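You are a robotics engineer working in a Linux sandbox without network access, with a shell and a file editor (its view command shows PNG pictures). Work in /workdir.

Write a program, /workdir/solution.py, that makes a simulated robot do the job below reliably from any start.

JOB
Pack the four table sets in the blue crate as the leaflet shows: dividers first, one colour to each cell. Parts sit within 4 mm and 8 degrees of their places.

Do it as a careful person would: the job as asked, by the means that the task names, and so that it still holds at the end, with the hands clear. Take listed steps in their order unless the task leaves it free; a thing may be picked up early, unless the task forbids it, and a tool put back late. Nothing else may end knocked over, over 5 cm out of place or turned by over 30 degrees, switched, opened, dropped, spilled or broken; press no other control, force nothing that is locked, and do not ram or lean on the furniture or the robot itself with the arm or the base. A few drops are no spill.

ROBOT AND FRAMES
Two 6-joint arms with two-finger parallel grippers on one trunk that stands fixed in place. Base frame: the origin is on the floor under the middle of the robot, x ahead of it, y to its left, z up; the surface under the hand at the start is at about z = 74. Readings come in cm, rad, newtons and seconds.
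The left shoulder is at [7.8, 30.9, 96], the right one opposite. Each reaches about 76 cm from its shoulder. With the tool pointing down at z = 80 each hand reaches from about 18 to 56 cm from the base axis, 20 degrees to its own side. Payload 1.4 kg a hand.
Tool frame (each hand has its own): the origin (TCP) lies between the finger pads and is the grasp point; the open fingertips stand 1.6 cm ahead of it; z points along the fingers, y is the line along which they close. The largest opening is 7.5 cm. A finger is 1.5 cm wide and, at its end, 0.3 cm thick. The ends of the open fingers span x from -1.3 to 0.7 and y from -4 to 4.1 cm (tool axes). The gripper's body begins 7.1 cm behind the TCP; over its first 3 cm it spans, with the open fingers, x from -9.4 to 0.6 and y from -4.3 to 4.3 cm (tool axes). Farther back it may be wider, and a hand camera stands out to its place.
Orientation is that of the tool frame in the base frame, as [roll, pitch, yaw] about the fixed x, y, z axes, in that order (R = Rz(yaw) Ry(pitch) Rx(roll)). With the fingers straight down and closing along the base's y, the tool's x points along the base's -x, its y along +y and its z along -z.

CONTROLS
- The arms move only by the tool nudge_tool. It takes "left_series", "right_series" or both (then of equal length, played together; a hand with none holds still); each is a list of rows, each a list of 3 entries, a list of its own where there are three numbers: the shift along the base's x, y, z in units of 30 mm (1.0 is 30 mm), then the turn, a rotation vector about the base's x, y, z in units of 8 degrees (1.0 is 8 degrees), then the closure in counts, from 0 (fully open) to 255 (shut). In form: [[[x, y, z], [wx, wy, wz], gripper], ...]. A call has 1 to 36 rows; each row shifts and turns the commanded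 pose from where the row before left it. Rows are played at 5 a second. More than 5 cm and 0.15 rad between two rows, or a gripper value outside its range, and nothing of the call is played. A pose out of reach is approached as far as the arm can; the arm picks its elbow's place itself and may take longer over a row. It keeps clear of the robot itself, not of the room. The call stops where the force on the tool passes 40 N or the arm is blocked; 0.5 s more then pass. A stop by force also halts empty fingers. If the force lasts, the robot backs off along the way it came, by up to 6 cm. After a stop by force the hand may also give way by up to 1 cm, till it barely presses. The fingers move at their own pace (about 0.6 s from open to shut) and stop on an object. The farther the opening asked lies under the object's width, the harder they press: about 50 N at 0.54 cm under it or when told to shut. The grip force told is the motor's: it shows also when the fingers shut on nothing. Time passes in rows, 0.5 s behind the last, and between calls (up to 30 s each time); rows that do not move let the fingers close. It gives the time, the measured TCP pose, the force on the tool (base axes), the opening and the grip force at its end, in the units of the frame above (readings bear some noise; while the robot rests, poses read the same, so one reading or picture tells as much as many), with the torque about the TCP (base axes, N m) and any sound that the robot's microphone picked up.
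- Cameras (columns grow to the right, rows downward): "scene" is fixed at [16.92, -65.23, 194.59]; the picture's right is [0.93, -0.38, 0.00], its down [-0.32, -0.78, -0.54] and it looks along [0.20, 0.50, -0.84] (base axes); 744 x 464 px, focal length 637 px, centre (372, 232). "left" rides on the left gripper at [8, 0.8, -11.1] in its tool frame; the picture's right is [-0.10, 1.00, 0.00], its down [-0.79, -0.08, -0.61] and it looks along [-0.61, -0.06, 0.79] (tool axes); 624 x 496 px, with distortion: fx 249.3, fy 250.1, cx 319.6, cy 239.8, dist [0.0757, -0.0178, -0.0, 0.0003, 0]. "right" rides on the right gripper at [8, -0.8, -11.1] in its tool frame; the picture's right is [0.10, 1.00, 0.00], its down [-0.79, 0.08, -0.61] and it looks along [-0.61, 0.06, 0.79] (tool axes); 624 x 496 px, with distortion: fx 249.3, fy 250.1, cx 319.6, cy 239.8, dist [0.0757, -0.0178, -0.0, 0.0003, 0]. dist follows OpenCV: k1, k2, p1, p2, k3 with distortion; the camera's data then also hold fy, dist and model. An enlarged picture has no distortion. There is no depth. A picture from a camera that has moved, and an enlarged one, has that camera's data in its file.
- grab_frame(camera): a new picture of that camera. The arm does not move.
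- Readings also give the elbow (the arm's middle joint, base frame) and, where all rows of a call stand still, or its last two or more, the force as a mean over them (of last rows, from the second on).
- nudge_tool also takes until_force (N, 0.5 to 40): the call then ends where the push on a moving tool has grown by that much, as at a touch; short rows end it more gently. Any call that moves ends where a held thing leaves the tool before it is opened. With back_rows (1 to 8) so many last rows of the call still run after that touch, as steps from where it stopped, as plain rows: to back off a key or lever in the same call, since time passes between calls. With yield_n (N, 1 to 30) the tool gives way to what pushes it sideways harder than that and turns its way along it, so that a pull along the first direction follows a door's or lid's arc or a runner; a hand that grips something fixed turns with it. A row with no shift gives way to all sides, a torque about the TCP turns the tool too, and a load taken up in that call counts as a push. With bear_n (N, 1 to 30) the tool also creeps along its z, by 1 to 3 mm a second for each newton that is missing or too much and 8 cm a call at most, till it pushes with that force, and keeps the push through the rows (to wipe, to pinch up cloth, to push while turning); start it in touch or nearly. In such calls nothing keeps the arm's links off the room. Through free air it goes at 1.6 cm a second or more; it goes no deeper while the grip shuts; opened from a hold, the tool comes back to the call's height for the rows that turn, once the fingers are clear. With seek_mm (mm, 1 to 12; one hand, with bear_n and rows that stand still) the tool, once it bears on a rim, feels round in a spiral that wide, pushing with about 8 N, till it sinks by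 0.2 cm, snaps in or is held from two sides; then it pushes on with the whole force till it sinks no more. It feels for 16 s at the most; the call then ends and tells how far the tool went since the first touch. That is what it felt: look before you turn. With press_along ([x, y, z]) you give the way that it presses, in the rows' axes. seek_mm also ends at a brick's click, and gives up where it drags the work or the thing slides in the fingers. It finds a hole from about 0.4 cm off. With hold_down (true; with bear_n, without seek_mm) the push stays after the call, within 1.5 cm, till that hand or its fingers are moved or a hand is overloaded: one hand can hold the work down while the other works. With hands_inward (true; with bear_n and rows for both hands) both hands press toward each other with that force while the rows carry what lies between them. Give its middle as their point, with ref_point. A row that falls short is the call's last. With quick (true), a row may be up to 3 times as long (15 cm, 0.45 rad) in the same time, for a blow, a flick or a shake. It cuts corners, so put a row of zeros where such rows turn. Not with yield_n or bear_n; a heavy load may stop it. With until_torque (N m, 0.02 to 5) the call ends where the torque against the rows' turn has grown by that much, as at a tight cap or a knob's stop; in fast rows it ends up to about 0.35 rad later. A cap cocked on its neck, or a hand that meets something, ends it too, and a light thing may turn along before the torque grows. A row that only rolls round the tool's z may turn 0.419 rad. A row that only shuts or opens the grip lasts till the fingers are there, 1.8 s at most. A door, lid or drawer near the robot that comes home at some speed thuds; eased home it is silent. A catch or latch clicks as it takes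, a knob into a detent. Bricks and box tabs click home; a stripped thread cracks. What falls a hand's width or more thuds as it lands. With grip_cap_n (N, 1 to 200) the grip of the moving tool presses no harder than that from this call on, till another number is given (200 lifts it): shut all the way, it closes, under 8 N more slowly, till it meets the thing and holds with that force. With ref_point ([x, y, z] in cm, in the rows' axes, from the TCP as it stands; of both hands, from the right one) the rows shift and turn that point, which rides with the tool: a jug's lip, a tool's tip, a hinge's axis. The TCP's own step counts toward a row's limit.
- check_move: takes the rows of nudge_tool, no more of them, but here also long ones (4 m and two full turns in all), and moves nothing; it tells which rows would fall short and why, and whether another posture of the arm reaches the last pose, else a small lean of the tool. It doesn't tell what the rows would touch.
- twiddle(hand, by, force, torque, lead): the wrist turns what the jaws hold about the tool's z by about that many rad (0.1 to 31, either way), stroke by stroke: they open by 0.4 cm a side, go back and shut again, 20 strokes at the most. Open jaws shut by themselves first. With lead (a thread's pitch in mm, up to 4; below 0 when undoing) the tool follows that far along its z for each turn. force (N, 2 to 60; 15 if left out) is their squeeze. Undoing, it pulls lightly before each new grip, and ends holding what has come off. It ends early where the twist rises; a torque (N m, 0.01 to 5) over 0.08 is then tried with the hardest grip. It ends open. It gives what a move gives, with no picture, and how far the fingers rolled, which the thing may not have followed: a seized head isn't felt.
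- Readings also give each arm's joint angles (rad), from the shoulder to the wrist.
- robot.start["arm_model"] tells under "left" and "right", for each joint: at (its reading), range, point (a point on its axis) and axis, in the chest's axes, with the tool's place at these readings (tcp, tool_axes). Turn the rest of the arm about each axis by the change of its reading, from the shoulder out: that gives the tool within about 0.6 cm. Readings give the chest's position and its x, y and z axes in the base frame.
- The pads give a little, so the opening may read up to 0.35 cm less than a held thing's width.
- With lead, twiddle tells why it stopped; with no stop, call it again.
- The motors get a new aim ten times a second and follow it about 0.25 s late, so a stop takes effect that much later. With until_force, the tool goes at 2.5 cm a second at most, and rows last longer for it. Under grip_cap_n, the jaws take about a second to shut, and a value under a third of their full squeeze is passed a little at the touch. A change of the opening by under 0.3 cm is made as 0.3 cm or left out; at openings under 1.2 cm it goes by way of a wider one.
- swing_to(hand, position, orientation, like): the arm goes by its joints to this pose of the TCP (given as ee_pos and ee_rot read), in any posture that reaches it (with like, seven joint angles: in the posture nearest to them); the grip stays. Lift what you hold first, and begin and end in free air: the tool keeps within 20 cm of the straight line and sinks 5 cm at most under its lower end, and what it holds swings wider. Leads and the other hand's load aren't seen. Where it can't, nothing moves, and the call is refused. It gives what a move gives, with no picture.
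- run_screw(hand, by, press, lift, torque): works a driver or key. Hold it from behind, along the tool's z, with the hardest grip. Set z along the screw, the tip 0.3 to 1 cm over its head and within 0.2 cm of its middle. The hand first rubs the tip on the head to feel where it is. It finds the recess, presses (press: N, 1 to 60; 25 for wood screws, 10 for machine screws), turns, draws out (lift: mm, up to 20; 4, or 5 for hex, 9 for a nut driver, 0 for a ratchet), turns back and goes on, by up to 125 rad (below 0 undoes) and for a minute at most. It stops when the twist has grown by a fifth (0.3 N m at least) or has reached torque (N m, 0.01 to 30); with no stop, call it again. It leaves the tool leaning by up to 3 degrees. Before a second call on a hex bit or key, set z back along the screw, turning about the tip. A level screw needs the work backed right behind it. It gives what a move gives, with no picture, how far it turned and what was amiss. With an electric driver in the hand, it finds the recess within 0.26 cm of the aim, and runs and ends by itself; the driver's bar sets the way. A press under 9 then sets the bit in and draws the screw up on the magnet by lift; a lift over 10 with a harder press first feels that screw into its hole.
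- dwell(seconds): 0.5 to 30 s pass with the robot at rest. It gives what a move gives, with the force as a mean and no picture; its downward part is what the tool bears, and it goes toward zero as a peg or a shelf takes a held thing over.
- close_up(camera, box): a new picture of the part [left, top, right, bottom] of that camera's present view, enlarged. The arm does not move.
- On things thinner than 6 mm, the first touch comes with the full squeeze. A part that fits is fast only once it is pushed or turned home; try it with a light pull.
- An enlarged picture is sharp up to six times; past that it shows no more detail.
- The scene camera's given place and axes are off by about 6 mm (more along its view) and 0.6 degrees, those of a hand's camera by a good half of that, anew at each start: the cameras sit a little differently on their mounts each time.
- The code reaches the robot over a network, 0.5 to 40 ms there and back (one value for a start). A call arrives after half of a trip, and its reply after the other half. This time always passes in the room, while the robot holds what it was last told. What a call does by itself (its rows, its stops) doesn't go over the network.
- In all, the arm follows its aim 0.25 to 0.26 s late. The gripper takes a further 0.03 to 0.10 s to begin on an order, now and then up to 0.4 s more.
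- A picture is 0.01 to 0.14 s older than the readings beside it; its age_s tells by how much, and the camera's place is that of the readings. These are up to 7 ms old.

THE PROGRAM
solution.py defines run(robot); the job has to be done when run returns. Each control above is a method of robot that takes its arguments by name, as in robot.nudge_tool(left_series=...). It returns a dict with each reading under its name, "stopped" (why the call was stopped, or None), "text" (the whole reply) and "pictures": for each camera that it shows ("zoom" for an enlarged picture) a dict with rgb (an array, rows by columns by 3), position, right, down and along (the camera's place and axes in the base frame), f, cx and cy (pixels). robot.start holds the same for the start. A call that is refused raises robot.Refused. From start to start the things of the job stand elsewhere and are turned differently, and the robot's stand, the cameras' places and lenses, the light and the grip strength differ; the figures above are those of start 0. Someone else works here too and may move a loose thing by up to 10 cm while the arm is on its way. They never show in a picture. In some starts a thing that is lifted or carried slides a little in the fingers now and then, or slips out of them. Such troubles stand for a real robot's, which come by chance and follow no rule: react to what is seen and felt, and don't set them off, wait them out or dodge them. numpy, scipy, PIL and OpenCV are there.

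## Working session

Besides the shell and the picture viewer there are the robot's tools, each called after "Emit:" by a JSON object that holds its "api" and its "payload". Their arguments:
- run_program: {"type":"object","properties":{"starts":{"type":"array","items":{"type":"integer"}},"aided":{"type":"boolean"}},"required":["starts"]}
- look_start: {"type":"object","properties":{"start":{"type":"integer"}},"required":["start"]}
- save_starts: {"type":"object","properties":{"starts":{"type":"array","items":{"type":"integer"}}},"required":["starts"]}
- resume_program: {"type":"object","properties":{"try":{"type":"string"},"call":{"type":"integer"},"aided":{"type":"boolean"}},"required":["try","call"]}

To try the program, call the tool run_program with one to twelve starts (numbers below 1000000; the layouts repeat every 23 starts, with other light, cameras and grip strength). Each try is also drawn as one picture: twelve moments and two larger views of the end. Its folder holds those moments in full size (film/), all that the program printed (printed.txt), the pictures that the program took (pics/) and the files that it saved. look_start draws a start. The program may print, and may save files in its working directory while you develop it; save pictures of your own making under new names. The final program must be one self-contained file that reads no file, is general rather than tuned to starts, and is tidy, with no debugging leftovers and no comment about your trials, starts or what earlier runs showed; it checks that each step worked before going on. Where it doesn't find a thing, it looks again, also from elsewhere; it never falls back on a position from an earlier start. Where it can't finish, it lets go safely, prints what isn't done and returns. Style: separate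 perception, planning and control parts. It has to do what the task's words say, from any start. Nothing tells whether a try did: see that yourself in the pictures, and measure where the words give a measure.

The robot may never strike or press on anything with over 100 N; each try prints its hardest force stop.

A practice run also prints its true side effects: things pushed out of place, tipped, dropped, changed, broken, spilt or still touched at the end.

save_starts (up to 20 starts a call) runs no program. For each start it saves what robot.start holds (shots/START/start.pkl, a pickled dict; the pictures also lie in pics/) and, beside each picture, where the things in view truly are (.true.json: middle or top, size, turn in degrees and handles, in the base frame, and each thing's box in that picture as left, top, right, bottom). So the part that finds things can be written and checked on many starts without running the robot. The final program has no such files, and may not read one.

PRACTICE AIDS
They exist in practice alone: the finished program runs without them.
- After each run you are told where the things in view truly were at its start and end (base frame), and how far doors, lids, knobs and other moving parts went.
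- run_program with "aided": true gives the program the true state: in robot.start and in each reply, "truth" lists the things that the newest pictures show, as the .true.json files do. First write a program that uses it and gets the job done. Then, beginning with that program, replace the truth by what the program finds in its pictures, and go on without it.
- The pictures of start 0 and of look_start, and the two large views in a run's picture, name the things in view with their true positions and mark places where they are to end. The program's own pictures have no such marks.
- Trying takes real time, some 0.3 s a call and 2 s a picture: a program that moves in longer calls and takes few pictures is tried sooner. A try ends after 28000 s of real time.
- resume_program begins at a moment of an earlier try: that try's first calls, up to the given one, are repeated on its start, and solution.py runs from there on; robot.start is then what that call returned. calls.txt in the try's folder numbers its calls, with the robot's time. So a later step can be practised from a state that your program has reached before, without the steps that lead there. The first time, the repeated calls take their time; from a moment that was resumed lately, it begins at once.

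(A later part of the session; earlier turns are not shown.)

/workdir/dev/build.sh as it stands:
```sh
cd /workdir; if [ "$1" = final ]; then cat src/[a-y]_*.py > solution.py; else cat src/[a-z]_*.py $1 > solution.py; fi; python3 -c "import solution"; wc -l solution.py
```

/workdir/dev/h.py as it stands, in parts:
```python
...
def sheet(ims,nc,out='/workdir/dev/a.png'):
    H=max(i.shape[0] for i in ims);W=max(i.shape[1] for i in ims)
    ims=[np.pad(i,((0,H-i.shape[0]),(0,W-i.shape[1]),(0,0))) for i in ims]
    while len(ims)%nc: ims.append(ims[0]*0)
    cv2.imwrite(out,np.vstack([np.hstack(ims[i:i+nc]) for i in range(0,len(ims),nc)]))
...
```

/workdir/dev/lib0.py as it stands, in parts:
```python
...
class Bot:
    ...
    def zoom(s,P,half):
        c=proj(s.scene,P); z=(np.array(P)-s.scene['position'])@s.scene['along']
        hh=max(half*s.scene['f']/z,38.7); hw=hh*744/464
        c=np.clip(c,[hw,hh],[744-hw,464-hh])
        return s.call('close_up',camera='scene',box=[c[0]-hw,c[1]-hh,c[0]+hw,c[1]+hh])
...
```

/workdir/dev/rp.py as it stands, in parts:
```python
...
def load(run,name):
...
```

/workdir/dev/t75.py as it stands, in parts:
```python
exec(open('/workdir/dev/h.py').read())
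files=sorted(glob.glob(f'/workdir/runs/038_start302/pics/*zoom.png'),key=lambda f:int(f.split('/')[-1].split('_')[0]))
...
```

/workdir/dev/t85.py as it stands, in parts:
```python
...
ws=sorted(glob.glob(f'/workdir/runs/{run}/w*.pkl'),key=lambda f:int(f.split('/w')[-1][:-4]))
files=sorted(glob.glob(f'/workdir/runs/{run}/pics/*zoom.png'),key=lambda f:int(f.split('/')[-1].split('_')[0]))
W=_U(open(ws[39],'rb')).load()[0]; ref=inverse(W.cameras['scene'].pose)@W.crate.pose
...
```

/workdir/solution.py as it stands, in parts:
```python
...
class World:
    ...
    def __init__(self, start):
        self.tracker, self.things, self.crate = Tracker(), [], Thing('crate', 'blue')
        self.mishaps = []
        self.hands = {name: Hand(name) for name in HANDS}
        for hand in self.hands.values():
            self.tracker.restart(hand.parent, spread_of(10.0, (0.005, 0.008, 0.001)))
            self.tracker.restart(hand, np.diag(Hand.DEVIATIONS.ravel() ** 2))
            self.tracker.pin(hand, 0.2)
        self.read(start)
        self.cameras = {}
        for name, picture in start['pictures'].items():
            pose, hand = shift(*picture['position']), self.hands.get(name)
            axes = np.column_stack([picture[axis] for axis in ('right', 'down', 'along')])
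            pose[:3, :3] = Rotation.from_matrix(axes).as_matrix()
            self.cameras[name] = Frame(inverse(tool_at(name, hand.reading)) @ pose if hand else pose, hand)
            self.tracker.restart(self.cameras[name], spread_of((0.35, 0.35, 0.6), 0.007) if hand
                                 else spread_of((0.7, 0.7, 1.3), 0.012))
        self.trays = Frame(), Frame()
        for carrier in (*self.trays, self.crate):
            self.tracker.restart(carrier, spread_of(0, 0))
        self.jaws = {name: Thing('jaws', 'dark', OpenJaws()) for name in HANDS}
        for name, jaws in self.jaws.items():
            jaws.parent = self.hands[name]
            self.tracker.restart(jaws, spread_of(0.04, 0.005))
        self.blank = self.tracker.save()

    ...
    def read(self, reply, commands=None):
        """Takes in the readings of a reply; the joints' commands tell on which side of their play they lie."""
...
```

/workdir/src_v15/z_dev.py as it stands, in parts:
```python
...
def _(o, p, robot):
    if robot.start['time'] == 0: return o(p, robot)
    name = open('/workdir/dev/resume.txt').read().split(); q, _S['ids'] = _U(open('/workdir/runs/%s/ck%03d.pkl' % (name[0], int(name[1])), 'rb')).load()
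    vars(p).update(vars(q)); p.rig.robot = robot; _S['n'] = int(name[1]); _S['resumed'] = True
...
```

Emit:
{"api": "run_program", "payload": {"starts": [320,322,324,325,327,329,332,336,338,340]}}

```text
start 320: the program ran to its end; ended at 1089 s after 671 calls; force stops 0; side effects: none; picture: runs/041_start320/film.png
truly, at the start (base frame, cm): blue crate middle [44.5, 27.0, 76.3], turned -90.0 degrees; yellow divider middle [55.2, -5.1, 76.5], turned -91.0 degrees; red divider middle [58.5, -5.2, 76.5], turned -91.0 degrees; white side dish middle [34.7, 64.2, 75.6], turned -90.0 degrees; white soup bowl middle [33.4, 4.8, 76.7], turned -91.0 degrees; white tasting cup middle [57.5, 68.5, 77.2], turned -90.0 degrees; white soup spoon middle [31.5, -17.4, 80.7], turned -91.0 degrees; green side dish middle [34.7, 50.7, 75.6], turned -90.0 degrees; green soup bowl middle [33.1, -7.0, 76.7], turned -91.0 degrees; green tasting cup middle [57.5, 60.7, 77.2], turned -90.0 degrees; green soup spoon middle [37.1, -17.5, 80.7], turned -91.0 degrees; white side dish middle [47.2, 64.2, 75.6], turned -90.0 degrees; white soup bowl middle [45.3, -7.2, 76.7], turned -91.0 degrees; white tasting cup middle [57.5, 45.1, 77.2], turned -90.0 degrees; white soup spoon middle [42.7, -17.6, 80.7], turned -91.0 degrees; green side dish middle [47.2, 50.7, 75.6], turned -90.0 degrees
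truly, at the end (base frame, cm): blue crate middle [44.5, 27.0, 76.3], turned -90.0 degrees; yellow divider middle [44.5, 27.0, 76.5], turned -90.0 degrees; red divider middle [44.4, 27.0, 76.5], turned 0.0 degrees; white side dish middle [50.8, 20.7, 75.6], turned -105.0 degrees; white soup bowl middle [38.0, 33.6, 77.2], turned -5.0 degrees; white tasting cup middle [38.0, 33.4, 78.5], turned -75.0 degrees; white soup spoon middle [33.2, 38.3, 80.7], turned 43.0 degrees; green side dish middle [50.9, 33.5, 75.6], turned -76.0 degrees; green soup bowl middle [50.9, 33.5, 77.2], turned -63.0 degrees; green tasting cup middle [37.9, 20.8, 78.5], turned -163.0 degrees; green soup spoon middle [55.8, 38.3, 80.7], turned -44.0 degrees; white side dish middle [37.9, 33.6, 75.6], turned -121.0 degrees; white soup bowl middle [51.0, 20.6, 77.2], turned 2.0 degrees; white tasting cup middle [51.1, 20.5, 78.5], turned -104.0 degrees; white soup spoon middle [55.9, 15.7, 80.7], turned -135.0 degrees; green side dish middle [38.0, 20.4, 75.6], turned -89.0 degrees
All parts are packed.

start 322: the program ran to its end; ended at 1194 s after 739 calls; force stops 0; side effects: none; picture: runs/041_start322/film.png
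truly, at the start (base frame, cm): blue crate middle [44.5, 12.0, 76.3], turned -90.0 degrees; yellow divider middle [56.5, -19.0, 76.5], turned -90.0 degrees; red divider middle [59.8, -19.0, 76.5], turned -90.0 degrees; white side dish middle [33.9, 49.4, 75.6], turned -91.0 degrees; white soup bowl middle [34.5, -9.5, 76.7], turned -90.0 degrees; white tasting cup middle [56.8, 53.4, 77.2], turned -91.0 degrees; white soup spoon middle [33.0, -31.8, 80.7], turned -90.0 degrees; green side dish middle [33.7, 35.9, 75.6], turned -91.0 degrees; green soup bowl middle [34.5, -21.3, 76.7], turned -90.0 degrees; green tasting cup middle [56.7, 45.6, 77.2], turned -91.0 degrees; green soup spoon middle [38.6, -31.8, 80.7], turned -90.0 degrees; white side dish middle [46.4, 49.2, 75.6], turned -91.0 degrees; white soup bowl middle [46.7, -21.3, 76.7], turned -90.0 degrees; white tasting cup middle [56.5, 30.0, 77.2], turned -91.0 degrees; white soup spoon middle [44.2, -31.8, 80.7], turned -90.0 degrees; green side dish middle [46.1, 33.5, 75.6], turned 90.0 degrees
truly, at the end (base frame, cm): blue crate middle [44.5, 12.0, 76.3], turned -90.0 degrees; yellow divider middle [44.5, 12.0, 76.5], turned -90.0 degrees; red divider middle [44.4, 12.0, 76.5], turned -180.0 degrees; white side dish middle [38.0, 18.4, 75.6], turned -180.0 degrees; white soup bowl middle [51.1, 5.5, 77.2], turned -63.0 degrees; white tasting cup middle [50.9, 5.6, 78.5], turned -152.0 degrees; white soup spoon middle [33.1, 23.3, 80.7], turned 45.0 degrees; green side dish middle [38.1, 5.5, 75.6], turned -138.0 degrees; green soup bowl middle [38.0, 5.6, 77.2], turned -4.0 degrees; green tasting cup middle [50.9, 18.4, 78.5], turned 74.0 degrees; green soup spoon middle [55.9, 23.4, 80.7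], turned -45.0 degrees; white side dish middle [51.1, 5.4, 75.6], turned -84.0 degrees; white soup bowl middle [38.0, 18.4, 77.2], turned 41.0 degrees; white tasting cup middle [37.9, 18.4, 78.5], turned -33.0 degrees; white soup spoon middle [55.9, 0.6, 80.7], turned -135.0 degrees; green side dish middle [51.0, 18.4, 75.6], turned 60.0 degrees
All parts are packed.

start 324: the program ran to its end; ended at 1155 s after 708 calls; force stops 0; side effects: none; picture: runs/041_start324/film.png
truly, at the start (base frame, cm): blue crate middle [51.2, 6.9, 76.3], turned -90.0 degrees; yellow divider middle [60.9, -25.5, 76.5], turned -91.0 degrees; red divider middle [64.2, -25.5, 76.5], turned -91.0 degrees; white side dish middle [39.7, 44.2, 75.6], turned -90.0 degrees; white soup bowl middle [39.0, -15.8, 76.7], turned -91.0 degrees; white tasting cup middle [62.5, 48.5, 77.2], turned -90.0 degrees; white soup spoon middle [37.3, -38.0, 80.7], turned -91.0 degrees; green side dish middle [39.7, 30.7, 75.6], turned -90.0 degrees; green soup bowl middle [38.9, -27.6, 76.7], turned -91.0 degrees; green tasting cup middle [62.5, 40.7, 77.2], turned -90.0 degrees; green soup spoon middle [42.9, -38.1, 80.7], turned -91.0 degrees; white side dish middle [52.2, 44.2, 75.6], turned -90.0 degrees; white soup bowl middle [51.1, -27.7, 76.7], turned -91.0 degrees; white tasting cup middle [62.5, 25.1, 77.2], turned -90.0 degrees; white soup spoon middle [48.5, -38.1, 80.7], turned -91.0 degrees; green side dish middle [52.1, 28.1, 75.6], turned 179.0 degrees
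truly, at the end (base frame, cm): blue crate middle [51.2, 6.8, 76.3], turned -90.0 degrees; yellow divider middle [51.2, 6.9, 76.5], turned -90.0 degrees; red divider middle [51.2, 6.9, 76.5], turned 180.0 degrees; white side dish middle [44.9, 13.5, 75.6], turned -150.0 degrees; white soup bowl middle [57.7, 0.5, 77.2], turned -90.0 degrees; white tasting cup middle [57.6, 0.4, 78.5], turned -134.0 degrees; white soup spoon middle [62.5, -4.6, 80.7], turned -136.0 degrees; green side dish middle [44.9, 0.5, 75.6], turned -51.0 degrees; green soup bowl middle [44.7, 0.5, 77.2], turned -79.0 degrees; green tasting cup middle [44.7, 0.5, 78.5], turned 164.0 degrees; green soup spoon middle [39.8, -4.4, 80.7], turned 135.0 degrees; white side dish middle [57.8, 0.3, 75.6], turned -60.0 degrees; white soup bowl middle [44.8, 13.5, 77.2], turned 28.0 degrees; white tasting cup middle [44.7, 13.5, 78.5], turned -165.0 degrees; white soup spoon middle [39.9, 18.2, 80.7], turned 46.0 degrees; green side dish middle [57.6, 13.3, 75.6], turned -150.0 degrees
All parts are packed.

start 325: the program ran to its end; ended at 1074 s after 664 calls; force stops 0; side effects: none; picture: runs/041_start325/film.png
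truly, at the start (base frame, cm): blue crate middle [39.5, 7.0, 76.3], turned -90.0 degrees; yellow divider middle [51.5, -24.0, 76.5], turned -90.0 degrees; red divider middle [54.8, -24.0, 76.5], turned -90.0 degrees; white side dish middle [29.7, 44.2, 75.6], turned -90.0 degrees; white soup bowl middle [29.5, -14.5, 76.7], turned -90.0 degrees; white tasting cup middle [52.5, 48.5, 77.2], turned -90.0 degrees; white soup spoon middle [28.0, -36.8, 80.7], turned -90.0 degrees; green side dish middle [29.7, 30.7, 75.6], turned -90.0 degrees; green soup bowl middle [29.5, -26.3, 76.7], turned -90.0 degrees; green tasting cup middle [52.5, 40.7, 77.2], turned -90.0 degrees; green soup spoon middle [33.6, -36.8, 80.7], turned -90.0 degrees; white side dish middle [42.2, 44.2, 75.6], turned -90.0 degrees; white soup bowl middle [41.7, -26.3, 76.7], turned -90.0 degrees; white tasting cup middle [52.5, 25.1, 77.2], turned -90.0 degrees; white soup spoon middle [39.2, -36.8, 80.7], turned -90.0 degrees; green side dish middle [42.2, 30.7, 75.6], turned -90.0 degrees
truly, at the end (base frame, cm): blue crate middle [39.5, 7.0, 76.3], turned -90.0 degrees; yellow divider middle [39.5, 7.0, 76.5], turned -90.0 degrees; red divider middle [39.5, 7.0, 76.5], turned -180.0 degrees; white side dish middle [45.9, 0.5, 75.6], turned -78.0 degrees; white soup bowl middle [46.0, 0.5, 77.2], turned -64.0 degrees; white tasting cup middle [32.9, 13.3, 78.5], turned -165.0 degrees; white soup spoon middle [28.2, 18.4, 80.7], turned 45.0 degrees; green side dish middle [33.0, 0.5, 75.6], turned -120.0 degrees; green soup bowl middle [32.9, 0.4, 77.2], turned 27.0 degrees; green tasting cup middle [46.0, 13.4, 78.5], turned -90.0 degrees; green soup spoon middle [28.2, -4.3, 80.7],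 turned 139.0 degrees; white side dish middle [33.1, 13.5, 75.6], turned -150.0 degrees; white soup bowl middle [33.0, 13.4, 77.2], turned 56.0 degrees; white tasting cup middle [45.9, 0.5, 78.5], turned -61.0 degrees; white soup spoon middle [50.8, -4.3, 80.7], turned -137.0 degrees; green side dish middle [45.9, 13.4, 75.6], turned -105.0 degrees
All parts are packed.

start 327: the program ran to its end; ended at 1108 s after 666 calls; force stops 0; side effects: none; picture: runs/041_start327/film.png
truly, at the start (base frame, cm): blue crate middle [49.5, 22.0, 76.3], turned -90.0 degrees; yellow divider middle [60.8, -10.1, 76.5], turned -91.0 degrees; red divider middle [64.1, -10.1, 76.5], turned -91.0 degrees; white side dish middle [39.7, 59.2, 75.6], turned -90.0 degrees; white soup bowl middle [39.0, -0.1, 76.7], turned -91.0 degrees; white tasting cup middle [62.5, 63.5, 77.2], turned -90.0 degrees; white soup spoon middle [37.0, -22.4, 80.7], turned -91.0 degrees; green side dish middle [39.7, 45.7, 75.6], turned -90.0 degrees; green soup bowl middle [38.7, -11.9, 76.7], turned -91.0 degrees; green tasting cup middle [62.5, 55.7, 77.2], turned -90.0 degrees; green soup spoon middle [42.6, -22.5, 80.7], turned -91.0 degrees; white side dish middle [52.2, 59.2, 75.6], turned -90.0 degrees; white soup bowl middle [50.9, -12.2, 76.7], turned -91.0 degrees; white tasting cup middle [62.5, 40.1, 77.2], turned -90.0 degrees; white soup spoon middle [48.2, -22.6, 80.7], turned -91.0 degrees; green side dish middle [52.2, 45.7, 75.6], turned -90.0 degrees
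truly, at the end (base frame, cm): blue crate middle [49.5, 22.0, 76.3], turned -90.0 degrees; yellow divider middle [49.5, 22.0, 76.5], turned -90.0 degrees; red divider middle [49.5, 22.0, 76.5], turned 0.0 degrees; white side dish middle [42.9, 28.6, 75.6], turned -159.0 degrees; white soup bowl middle [56.1, 15.6, 77.2], turned -50.0 degrees; white tasting cup middle [43.0, 28.5, 78.5], turned -89.0 degrees; white soup spoon middle [38.1, 33.3, 80.7], turned 45.0 degrees; green side dish middle [43.1, 15.4, 75.6], turned -60.0 degrees; green soup bowl middle [55.9, 28.4, 77.2], turned -1.0 degrees; green tasting cup middle [55.9, 28.4, 78.5], turned 166.0 degrees; green soup spoon middle [60.7, 33.4, 80.7], turned -44.0 degrees; white side dish middle [56.1, 15.7, 75.6], turned -115.0 degrees; white soup bowl middle [42.9, 28.4, 77.2], turned -17.0 degrees; white tasting cup middle [55.9, 15.5, 78.5], turned -90.0 degrees; white soup spoon middle [60.8, 10.7, 80.7], turned -136.0 degrees; green side dish middle [55.9, 28.6, 75.6], turned -76.0 degrees
All parts are packed.

start 329: the program ran to its end; ended at 1359 s after 861 calls; force stops 0; side effects: none; picture: runs/041_start329/film.png
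truly, at the start (base frame, cm): blue crate middle [49.5, 27.0, 76.3], turned -90.0 degrees; yellow divider middle [61.6, -3.9, 76.5], turned -91.0 degrees; red divider middle [64.9, -3.9, 76.5], turned -91.0 degrees; white side dish middle [39.7, 64.2, 75.6], turned -90.0 degrees; white soup bowl middle [39.6, 5.8, 76.7], turned -91.0 degrees; white tasting cup middle [62.5, 68.5, 77.2], turned -90.0 degrees; white soup spoon middle [38.0, -16.4, 80.7], turned -91.0 degrees; green side dish middle [39.7, 50.7, 75.6], turned -90.0 degrees; green soup bowl middle [39.5, -6.0, 76.7], turned -91.0 degrees; green tasting cup middle [62.5, 60.7, 77.2], turned -90.0 degrees; green soup spoon middle [43.6, -16.5, 80.7], turned -91.0 degrees; white side dish middle [52.2, 64.2, 75.6], turned -90.0 degrees; white soup bowl middle [51.7, -6.1, 76.7], turned -91.0 degrees; white tasting cup middle [62.5, 45.1, 77.2], turned -90.0 degrees; white soup spoon middle [49.2, -16.5, 80.7], turned -91.0 degrees; green side dish middle [52.2, 50.7, 75.6], turned -90.0 degrees
truly, at the end (base frame, cm): blue crate middle [49.5, 27.0, 76.3], turned -90.0 degrees; yellow divider middle [49.5, 27.0, 76.5], turned -90.0 degrees; red divider middle [49.5, 27.0, 76.5], turned 0.0 degrees; white side dish middle [56.0, 20.6, 75.6], turned -107.0 degrees; white soup bowl middle [43.1, 33.6, 77.2], turned -52.0 degrees; white tasting cup middle [43.0, 33.6, 78.5], turned 136.0 degrees; white soup spoon middle [38.2, 38.4, 80.7], turned 44.0 degrees; green side dish middle [55.9, 33.5, 75.6], turned -77.0 degrees; green soup bowl middle [55.9, 33.7, 77.2], turned -64.0 degrees; green tasting cup middle [43.0, 20.6, 78.5], turned -135.0 degrees; green soup spoon middle [38.1, 15.7, 80.7],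 turned 133.0 degrees; white side dish middle [43.1, 33.6, 75.6], turned -90.0 degrees; white soup bowl middle [56.1, 20.6, 77.2], turned -63.0 degrees; white tasting cup middle [56.0, 20.5, 78.5], turned -60.0 degrees; white soup spoon middle [60.8, 15.6, 80.7], turned -136.0 degrees; green side dish middle [43.0, 20.5, 75.6], turned -89.0 degrees
Setback: the white bowl is not where it was.
Setback: the green spoon does not go into its pocket.
All parts are packed.

start 332: the program ran to its end; ended at 1181 s after 752 calls; force stops 0; side effects: none; picture: runs/041_start332/film.png
truly, at the start (base frame, cm): blue crate middle [49.5, 7.0, 76.3], turned -90.0 degrees; yellow divider middle [62.8, -23.8, 76.5], turned -90.0 degrees; red divider middle [66.1, -23.8, 76.5], turned -90.0 degrees; white side dish middle [39.7, 44.2, 75.6], turned -90.0 degrees; white soup bowl middle [40.8, -14.2, 76.7], turned -90.0 degrees; white tasting cup middle [62.5, 48.5, 77.2], turned -90.0 degrees; white soup spoon middle [39.3, -36.5, 80.7], turned -90.0 degrees; green side dish middle [37.1, 32.3, 75.6], turned -90.0 degrees; green soup bowl middle [40.8, -26.0, 76.7], turned -90.0 degrees; green tasting cup middle [62.5, 40.7, 77.2], turned -90.0 degrees; green soup spoon middle [44.9, -36.5, 80.7], turned -90.0 degrees; white side dish middle [52.2, 44.2, 75.6], turned -90.0 degrees; white soup bowl middle [53.0, -26.1, 76.7], turned -90.0 degrees; white tasting cup middle [62.5, 25.1, 77.2], turned -90.0 degrees; white soup spoon middle [50.5, -36.5, 80.7], turned -90.0 degrees; green side dish middle [52.2, 30.7, 75.6], turned -90.0 degrees
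truly, at the end (base frame, cm): blue crate middle [49.4, 6.9, 76.3], turned -90.0 degrees; yellow divider middle [49.4, 6.9, 76.5], turned -90.0 degrees; red divider middle [49.4, 6.9, 76.5], turned 180.0 degrees; white side dish middle [43.1, 13.4, 75.6], turned -128.0 degrees; white soup bowl middle [55.8, 0.4, 77.2], turned -71.0 degrees; white tasting cup middle [55.7, 0.4, 78.5], turned -121.0 degrees; white soup spoon middle [38.2, 18.3, 80.7], turned 42.0 degrees; green side dish middle [42.9, 0.4, 75.6], turned -79.0 degrees; green soup bowl middle [42.8, 0.4, 77.2], turned -35.0 degrees; green tasting cup middle [42.8, 0.5, 78.5], turned -75.0 degrees; green soup spoon middle [37.9, -4.3, 80.7], turned 134.0 degrees; white side dish middle [55.9, 0.3, 75.6], turned -78.0 degrees; white soup bowl middle [43.0, 13.4, 77.2], turned 29.0 degrees; white tasting cup middle [43.0, 13.5, 78.5], turned 179.0 degrees; white soup spoon middle [60.6, -4.5, 80.7], turned -137.0 degrees; green side dish middle [55.8, 13.3, 75.6], turned -75.0 degrees
Setback: the white dish is not where it was.
All parts are packed.

start 336: the program ran to its end; ended at 1124 s after 685 calls; force stops 0; side effects: none; picture: runs/041_start336/film.png
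truly, at the start (base frame, cm): blue crate middle [49.5, 12.0, 76.3], turned -90.0 degrees; yellow divider middle [61.5, -19.0, 76.5], turned -90.0 degrees; red divider middle [64.8, -19.0, 76.5], turned -90.0 degrees; white side dish middle [39.7, 49.2, 75.6], turned -90.0 degrees; white soup bowl middle [39.5, -9.5, 76.7], turned -90.0 degrees; white tasting cup middle [62.5, 53.5, 77.2], turned -90.0 degrees; white soup spoon middle [38.0, -31.8, 80.7], turned -90.0 degrees; green side dish middle [39.7, 35.7, 75.6], turned -90.0 degrees; green soup bowl middle [39.5, -21.3, 76.7], turned -90.0 degrees; green tasting cup middle [62.5, 45.7, 77.2], turned -90.0 degrees; green soup spoon middle [43.6, -31.8, 80.7], turned -90.0 degrees; white side dish middle [52.2, 49.2, 75.6], turned -90.0 degrees; white soup bowl middle [51.7, -21.3, 76.7], turned -90.0 degrees; white tasting cup middle [62.5, 30.1, 77.2], turned -90.0 degrees; white soup spoon middle [49.2, -31.8, 80.7], turned -90.0 degrees; green side dish middle [52.2, 35.7, 75.6], turned -90.0 degrees
truly, at the end (base frame, cm): blue crate middle [49.5, 12.0, 76.3], turned -90.0 degrees; yellow divider middle [49.5, 12.0, 76.5], turned -90.0 degrees; red divider middle [49.4, 12.0, 76.5], turned -180.0 degrees; white side dish middle [56.0, 5.6, 75.6], turned -85.0 degrees; white soup bowl middle [43.1, 18.5, 77.2], turned -93.0 degrees; white tasting cup middle [43.1, 18.4, 78.5], turned 120.0 degrees; white soup spoon middle [38.1, 23.3, 80.7], turned 44.0 degrees; green side dish middle [56.0, 18.5, 75.6], turned -52.0 degrees; green soup bowl middle [43.1, 5.5, 77.2], turned -4.0 degrees; green tasting cup middle [42.9, 5.3, 78.5], turned -45.0 degrees; green soup spoon middle [38.2, 0.6, 80.7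], turned 134.0 degrees; white side dish middle [43.1, 18.5, 75.6], turned 179.0 degrees; white soup bowl middle [56.0, 5.6, 77.2], turned 13.0 degrees; white tasting cup middle [56.1, 5.4, 78.5], turned -119.0 degrees; white soup spoon middle [60.8, 0.7, 80.7], turned -135.0 degrees; green side dish middle [43.2, 5.4, 75.6], turned -60.0 degrees
All parts are packed.

start 338: the program ran to its end; ended at 1282 s after 796 calls; force stops 0; side effects: none; picture: runs/041_start338/film.png
truly, at the start (base frame, cm): blue crate middle [54.4, 26.9, 76.3], turned -90.0 degrees; yellow divider middle [60.3, -5.0, 76.5], turned -90.0 degrees; red divider middle [63.6, -5.0, 76.5], turned -90.0 degrees; white side dish middle [39.7, 64.2, 75.6], turned -90.0 degrees; white soup bowl middle [38.4, 4.7, 76.7], turned -90.0 degrees; white tasting cup middle [62.5, 68.5, 77.2], turned -90.0 degrees; white soup spoon middle [36.7, -17.6, 80.7], turned -90.0 degrees; green side dish middle [39.7, 50.7, 75.6], turned -90.0 degrees; green soup bowl middle [38.3, -7.1, 76.7], turned -90.0 degrees; green tasting cup middle [62.5, 60.7, 77.2], turned -90.0 degrees; green soup spoon middle [42.3, -17.7, 80.7], turned -90.0 degrees; white side dish middle [52.2, 64.2, 75.6], turned -90.0 degrees; white soup bowl middle [50.5, -7.2, 76.7], turned -90.0 degrees; white tasting cup middle [62.5, 45.1, 77.2], turned -90.0 degrees; white soup spoon middle [47.9, -17.7, 80.7], turned -90.0 degrees; green side dish middle [52.2, 50.7, 75.6], turned -90.0 degrees
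truly, at the end (base frame, cm): blue crate middle [54.4, 26.9, 76.3], turned -90.0 degrees; yellow divider middle [54.4, 26.9, 76.5], turned -90.0 degrees; red divider middle [54.4, 26.9, 76.5], turned 0.0 degrees; white side dish middle [60.9, 20.4, 75.6], turned -90.0 degrees; white soup bowl middle [60.9, 20.3, 77.2], turned -73.0 degrees; white tasting cup middle [47.9, 33.3, 78.5], turned -136.0 degrees; white soup spoon middle [43.1, 38.2, 80.7], turned 46.0 degrees; green side dish middle [60.8, 33.4, 75.6], turned -105.0 degrees; green soup bowl middle [60.7, 33.3, 77.2], turned -42.0 degrees; green tasting cup middle [47.9, 20.5, 78.5], turned 150.0 degrees; green soup spoon middle [65.7, 38.2, 80.7], turned -44.0 degrees; white side dish middle [47.9, 33.4, 75.6], turned -76.0 degrees; white soup bowl middle [47.9, 33.3, 77.2], turned -45.0 degrees; white tasting cup middle [60.9, 20.5, 78.5], turned -98.0 degrees; white soup spoon middle [65.8, 15.6, 80.7], turned -137.0 degrees; green side dish middle [48.0, 20.5, 75.6], turned -104.0 degrees
Setback: the white cup is not where it was.
All parts are packed.

start 340: the program ran to its end; ended at 1063 s after 662 calls; force stops 0; side effects: none; picture: runs/041_start340/film.png
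truly, at the start (base frame, cm): blue crate middle [39.5, 12.0, 76.3], turned -90.0 degrees; yellow divider middle [52.2, -18.8, 76.5], turned -88.0 degrees; red divider middle [55.5, -18.7, 76.5], turned -88.0 degrees; white side dish middle [29.7, 49.2, 75.6], turned -90.0 degrees; white soup bowl middle [29.9, -10.1, 76.7], turned -88.0 degrees; white tasting cup middle [52.5, 53.5, 77.2], turned -90.0 degrees; white soup spoon middle [29.2, -32.4, 80.7], turned -88.0 degrees; green side dish middle [29.7, 35.7, 75.6], turned -90.0 degrees; green soup bowl middle [30.3, -21.9, 76.7], turned -88.0 degrees; green tasting cup middle [52.5, 45.7, 77.2], turned -90.0 degrees; green soup spoon middle [34.8, -32.2, 80.7], turned -88.0 degrees; white side dish middle [42.2, 49.2, 75.6], turned -90.0 degrees; white soup bowl middle [42.5, -21.4, 76.7], turned -88.0 degrees; white tasting cup middle [52.5, 30.1, 77.2], turned -90.0 degrees; white soup spoon middle [40.4, -32.0, 80.7], turned -88.0 degrees; green side dish middle [42.2, 35.7, 75.6], turned -90.0 degrees
truly, at the end (base frame, cm): blue crate middle [39.5, 12.0, 76.3], turned -90.0 degrees; yellow divider middle [39.5, 12.0, 76.5], turned -90.0 degrees; red divider middle [39.5, 12.0, 76.5], turned -180.0 degrees; white side dish middle [33.2, 18.4, 75.6], turned -167.0 degrees; white soup bowl middle [33.2, 18.6, 77.2], turned -44.0 degrees; white tasting cup middle [45.8, 5.5, 78.5], turned -150.0 degrees; white soup spoon middle [28.2, 23.3, 80.7], turned 46.0 degrees; green side dish middle [33.0, 5.6, 75.6], turned -134.0 degrees; green soup bowl middle [33.0, 5.5, 77.2], turned 29.0 degrees; green tasting cup middle [46.1, 18.4, 78.5], turned 165.0 degrees; green soup spoon middle [50.9, 23.4,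 80.7], turned -45.0 degrees; white side dish middle [46.0, 5.6, 75.6], turned -77.0 degrees; white soup bowl middle [45.9, 5.6, 77.2], turned 12.0 degrees; white tasting cup middle [33.1, 18.5, 78.5], turned -44.0 degrees; white soup spoon middle [50.8, 0.6, 80.7], turned -137.0 degrees; green side dish middle [46.0, 18.6, 75.6], turned -104.0 degrees
Setback: the left arm has fallen short.
All parts are packed.
```

```bash
cd /workdir; cp solution.py final_v15.py; ls runs/041_start320 runs/041_start320/film; grep -rl "truly" runs/041_start320 | head; python3 - <<'E'
import cv2
print(cv2.imread('/workdir/runs/041_start320/film.png').shape)
E
cat > dev/fin.py <<'E'
# the last close pictures of the crate in each run
exec(open('/workdir/dev/h.py').read())
ims=[]
for run in sorted(glob.glob('/workdir/runs/'+sys.argv[1]+'_*')):
    files=sorted(glob.glob(run+'/pics/*zoom.png'),key=lambda f:int(f.split('/')[-1].split('_')[0]))[-3:]
    def blue(f): return -json.load(open(f[:-3]+'json'))['position'][2]
    f=sorted(files,key=blue)[int(sys.argv[2])]
    im=cv2.imread(f); im=np.clip(im*(120/im.mean()),0,255).astype(np.uint8); im=cv2.resize(im,(480,int(480*im.shape[0]/im.shape[1])),interpolation=cv2.INTER_AREA)
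    cv2.putText(im,run[-3:],(5,20),0,.7,(0,255,255),2); ims.append(im)
sheet(ims,4)
E
python3 dev/fin.py 041 1
```

```text
runs/041_start320:
calls.txt
film
film.png
pics
printed.txt
solution.py

runs/041_start320/film:
00_0s.png
01_49s.png
02_86s.png
03_150s.png
04_191s.png
05_277s.png
06_345s.png
07_481s.png
08_596s.png
09_820s.png
10_965s.png
11_1089s.png
runs/041_start320/solution.py
(1000, 1280, 3)
```

View /workdir/dev/a.png

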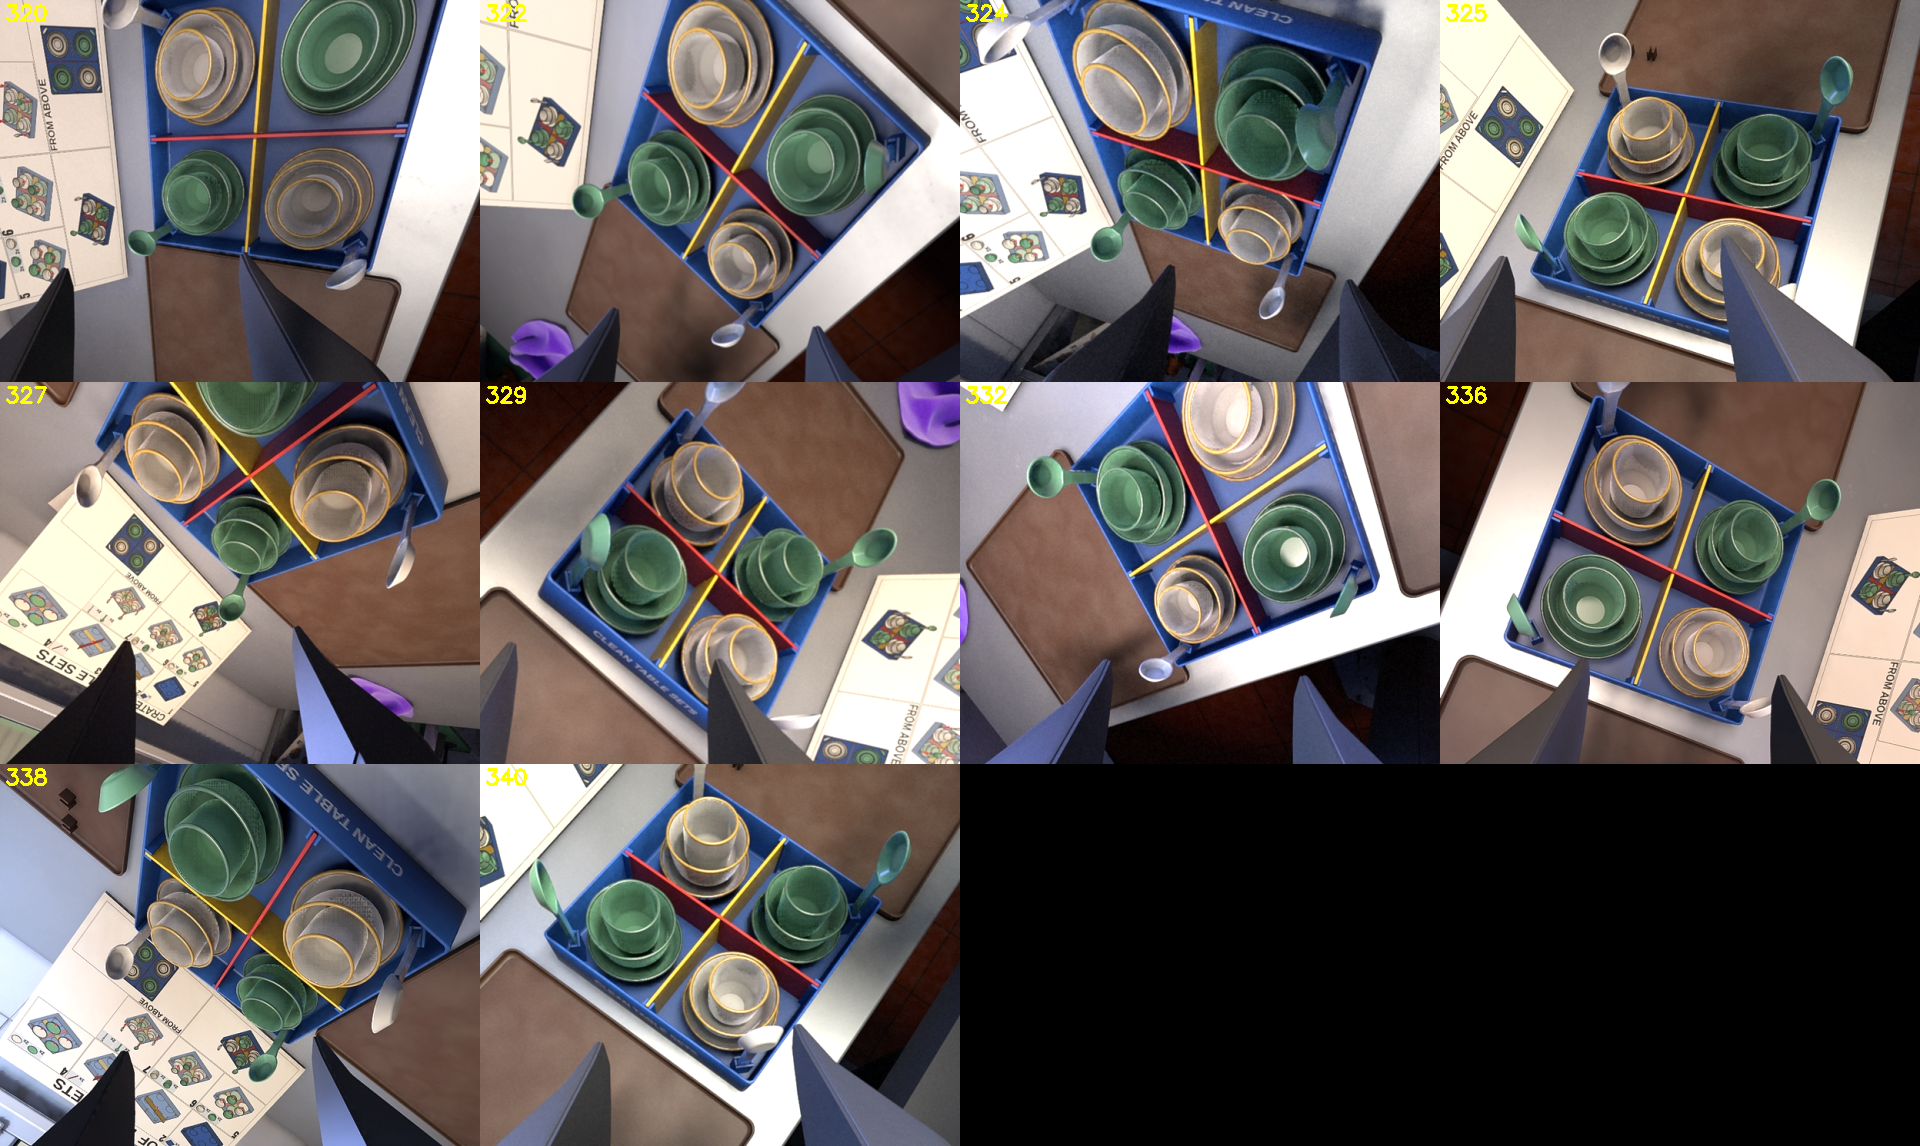

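```bash
cd /workdir; for s in 329 332 338 340; do echo $s $(grep -n dwell runs/041_start$s/calls.txt | cut -d: -f2 | tr '\n' ';'); done; grep -n "def attempt" -A28 src/g_task.py; grep -n "fallen short" -B22 -A3 src/f_control.py; python3 dev/fin.py 041 0
```

```text
329 364 568.7 s dwell;637 1007.8 s dwell;
332 256 373.8 s dwell;
338 553 861.1 s dwell;
340 449 733.3 s dwell;
415:    def attempt(self, action, *arguments):
416-        """Runs an action. After a setback, says so and gets the hands clear. True if it worked."""
417-        try:
418-            action(*arguments)
419-            return True
420-        except Setback as setback:
421-            print(f'Setback: {setback}.')
422-        self.setbacks += 1
423-        self.world.unsettle()
424-        for _ in range(3):
425-            with contextlib.suppress(Setback):
426-                self.handler.get_clear()
427-                break
428-        return False
429-
430-    def sits_well(self, thing, place):
431-        """A vessel that has just been set down has to leave a margin, and be centred on the one under it too."""
432-        if place is self.latest and place.attempts < 4 and thing.round:
433-            stacked = place.pose @ shift(*stagger(self.world, thing, place))
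434-            return max(misfit(thing, place.pose), misfit(thing, stacked)) < 0.65 + 0.07 * place.attempts
435-        return misfit(thing, place.pose) < 1
436-
437-    def occupant(self, place):
438-        return next((thing for thing in self.world.of_kind(place.kind, place.colour)
439-                     if not thing.holder and self.sits_well(thing, place)), None)
440-
441-    def open_places(self):
442-        """The empty places for a part in hand, or else of the first step that has any.
443-
89-            half = half * np.clip(radius * focal / point[2] / half[1], 1 / 6, 1)
90-            middle = np.clip(point[:2] / point[2] * focal + centre, half, size - half)
91-        reply = self.robot.close_up(camera=camera, box=np.concatenate([middle - half, middle + half]).round(2).tolist())
92-        return self.world.view(camera, reply['pictures']['zoom'])
93-
94-    def get_in_step(self, hand):
95-        """Makes the arm's command known anew, by sending the arm to where it is. Rows only add to that command."""
96-        command = within_limits(hand.reading)
97-        pose = tool_at(hand.name, command)
98-        with contextlib.suppress(Setback):
99-            self.call('swing_to', hand=hand.name, position=pose[:3, 3].tolist(),
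100-                      orientation=Rotation.from_matrix(pose[:3, :3]).as_euler('xyz').tolist())
101-            self.drives[hand].command = command
102-
103-    def play(self, hand, rows):
104-        for first in range(0, len(rows), 36):
105-            reply = self.call('nudge_tool', **{f'{hand.name}_series': rows[first:first + 36]})
106-            if reply['stopped']:
107-                for drive in self.drives.values():
108-                    drive.command = drive.hand.reading
109-                raise Setback(reply['stopped'])
110-            if 'out of reach' in reply['text']:
111:                raise Setback(f'the {hand.name} arm has fallen short')
112-
113-    def follow(self, hand, path, stride):
114-        """Moves along joint readings and waits till the arm rests."""
```

View /workdir/dev/a.png

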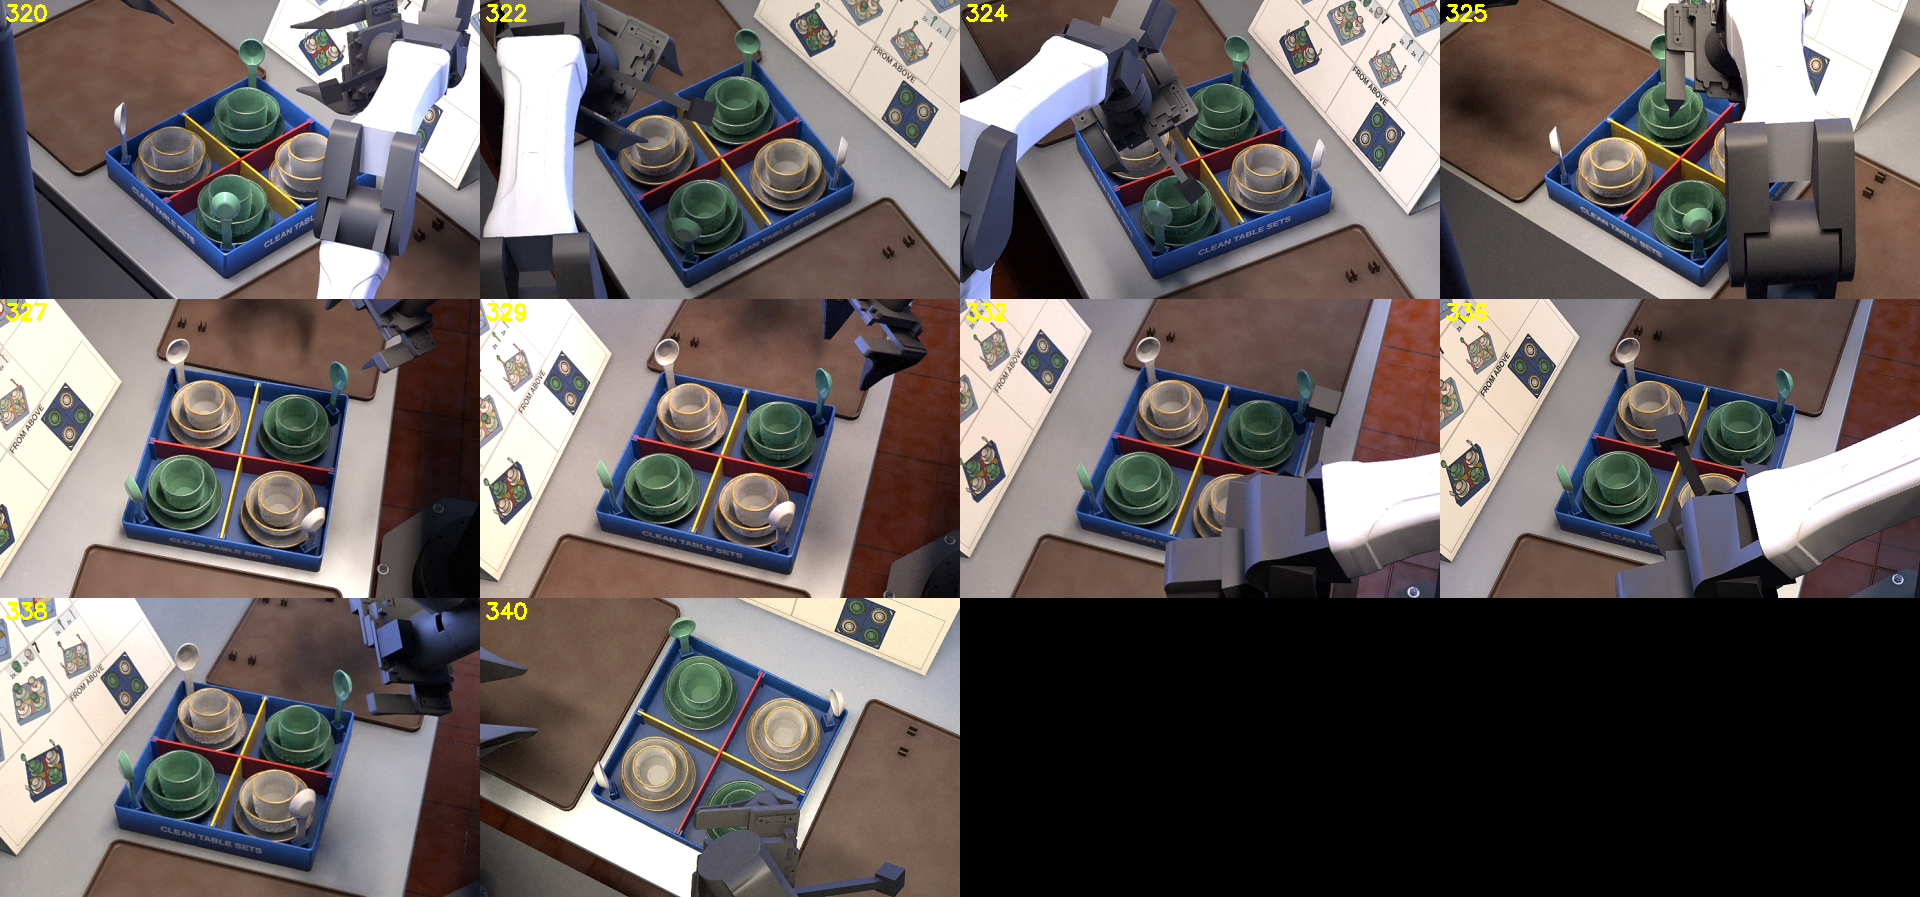

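```bash
cd /workdir; cat > dev/around.py <<'E'
# pictures round given calls: run:call:before:after ...
exec(open('/workdir/dev/h.py').read())
ims=[]
for a in sys.argv[2:]:
    run,n,b,c=a.split(':'); n,b,c=int(n),int(b),int(c); run='/workdir/runs/'+run
    calls=[int(l.split()[0]) for l in open(run+'/calls.txt') if 'close_up' in l]
    files=sorted(glob.glob(run+'/pics/*zoom.png'),key=lambda f:int(f.split('/')[-1].split('_')[0]))
    k=int(np.searchsorted(calls,n))
    for i in range(k-b,k+c):
        im=cv2.imread(files[i]); im=np.clip(im*(110/im.mean()),0,255).astype(np.uint8); im=cv2.resize(im,(310,246),interpolation=cv2.INTER_AREA)
        cv2.putText(im,run[-3:]+':%d'%calls[i],(5,20),0,.6,(0,255,255),2); ims.append(im)
sheet(ims,int(sys.argv[1]))
E
python3 dev/around.py 6 041_start329:364:5:1 041_start329:637:5:1 041_start332:256:5:1 041_start338:553:5:1 041_start340:449:3:3; sed -n 440,456p runs/041_start340/calls.txt | tr '\n' ';'
```

```text
440 720.3 s nudge_tool;441 720.3 s close_up;442 720.3 s close_up;443 721.8 s nudge_tool;444 723.1 s nudge_tool;445 725.4 s nudge_tool;446 726.8 s nudge_tool;447 730.1 s nudge_tool;448 731.8 s nudge_tool;449 733.3 s dwell;450 734.0 s swing_to;451 734.8 s swing_to;452 744.5 s nudge_tool;453 745.2 s nudge_tool;454 750.0 s nudge_tool;455 756.5 s nudge_tool;456 756.5 s close_up;
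```

View /workdir/dev/a.png

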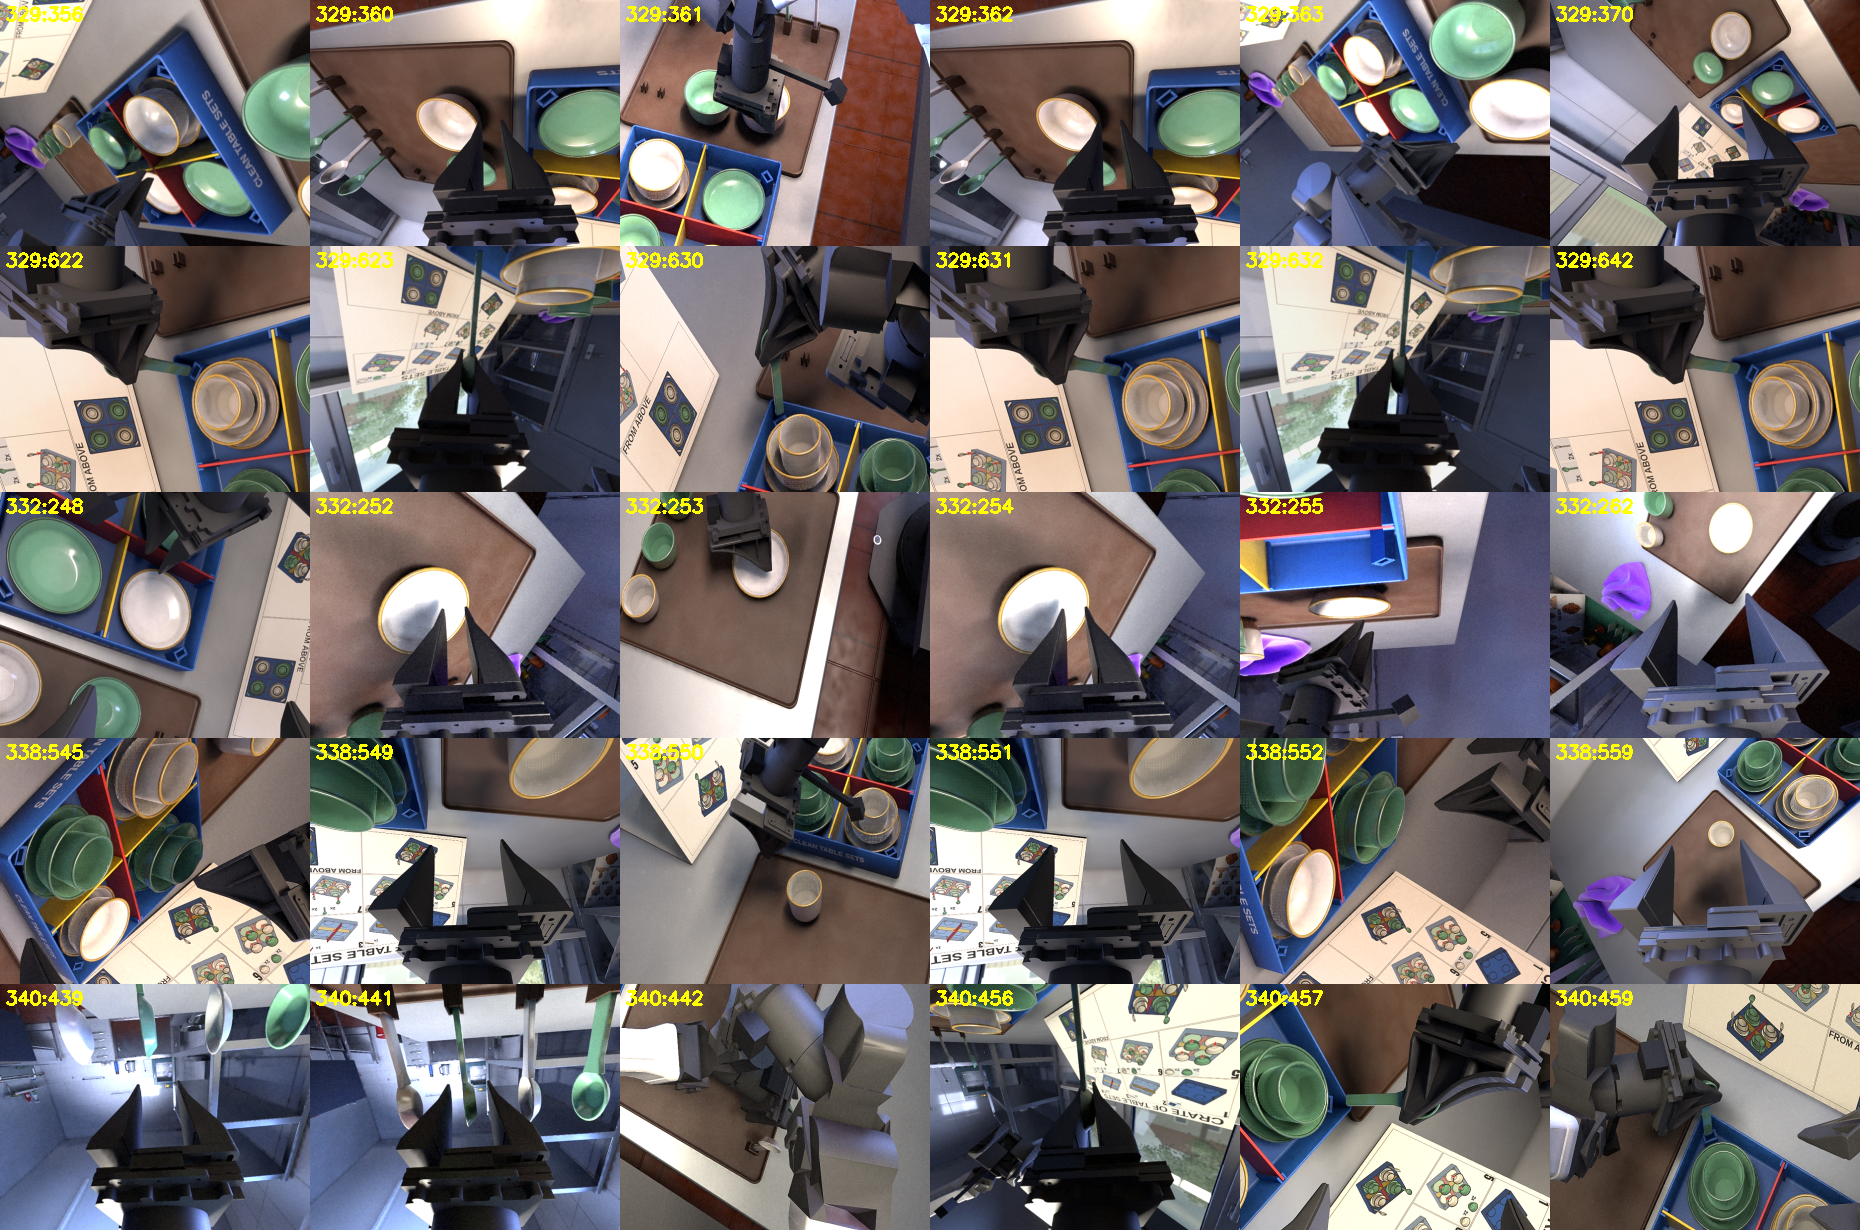

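```bash
cd /workdir; sh dev/build.sh
```

```text
2892 solution.py
```

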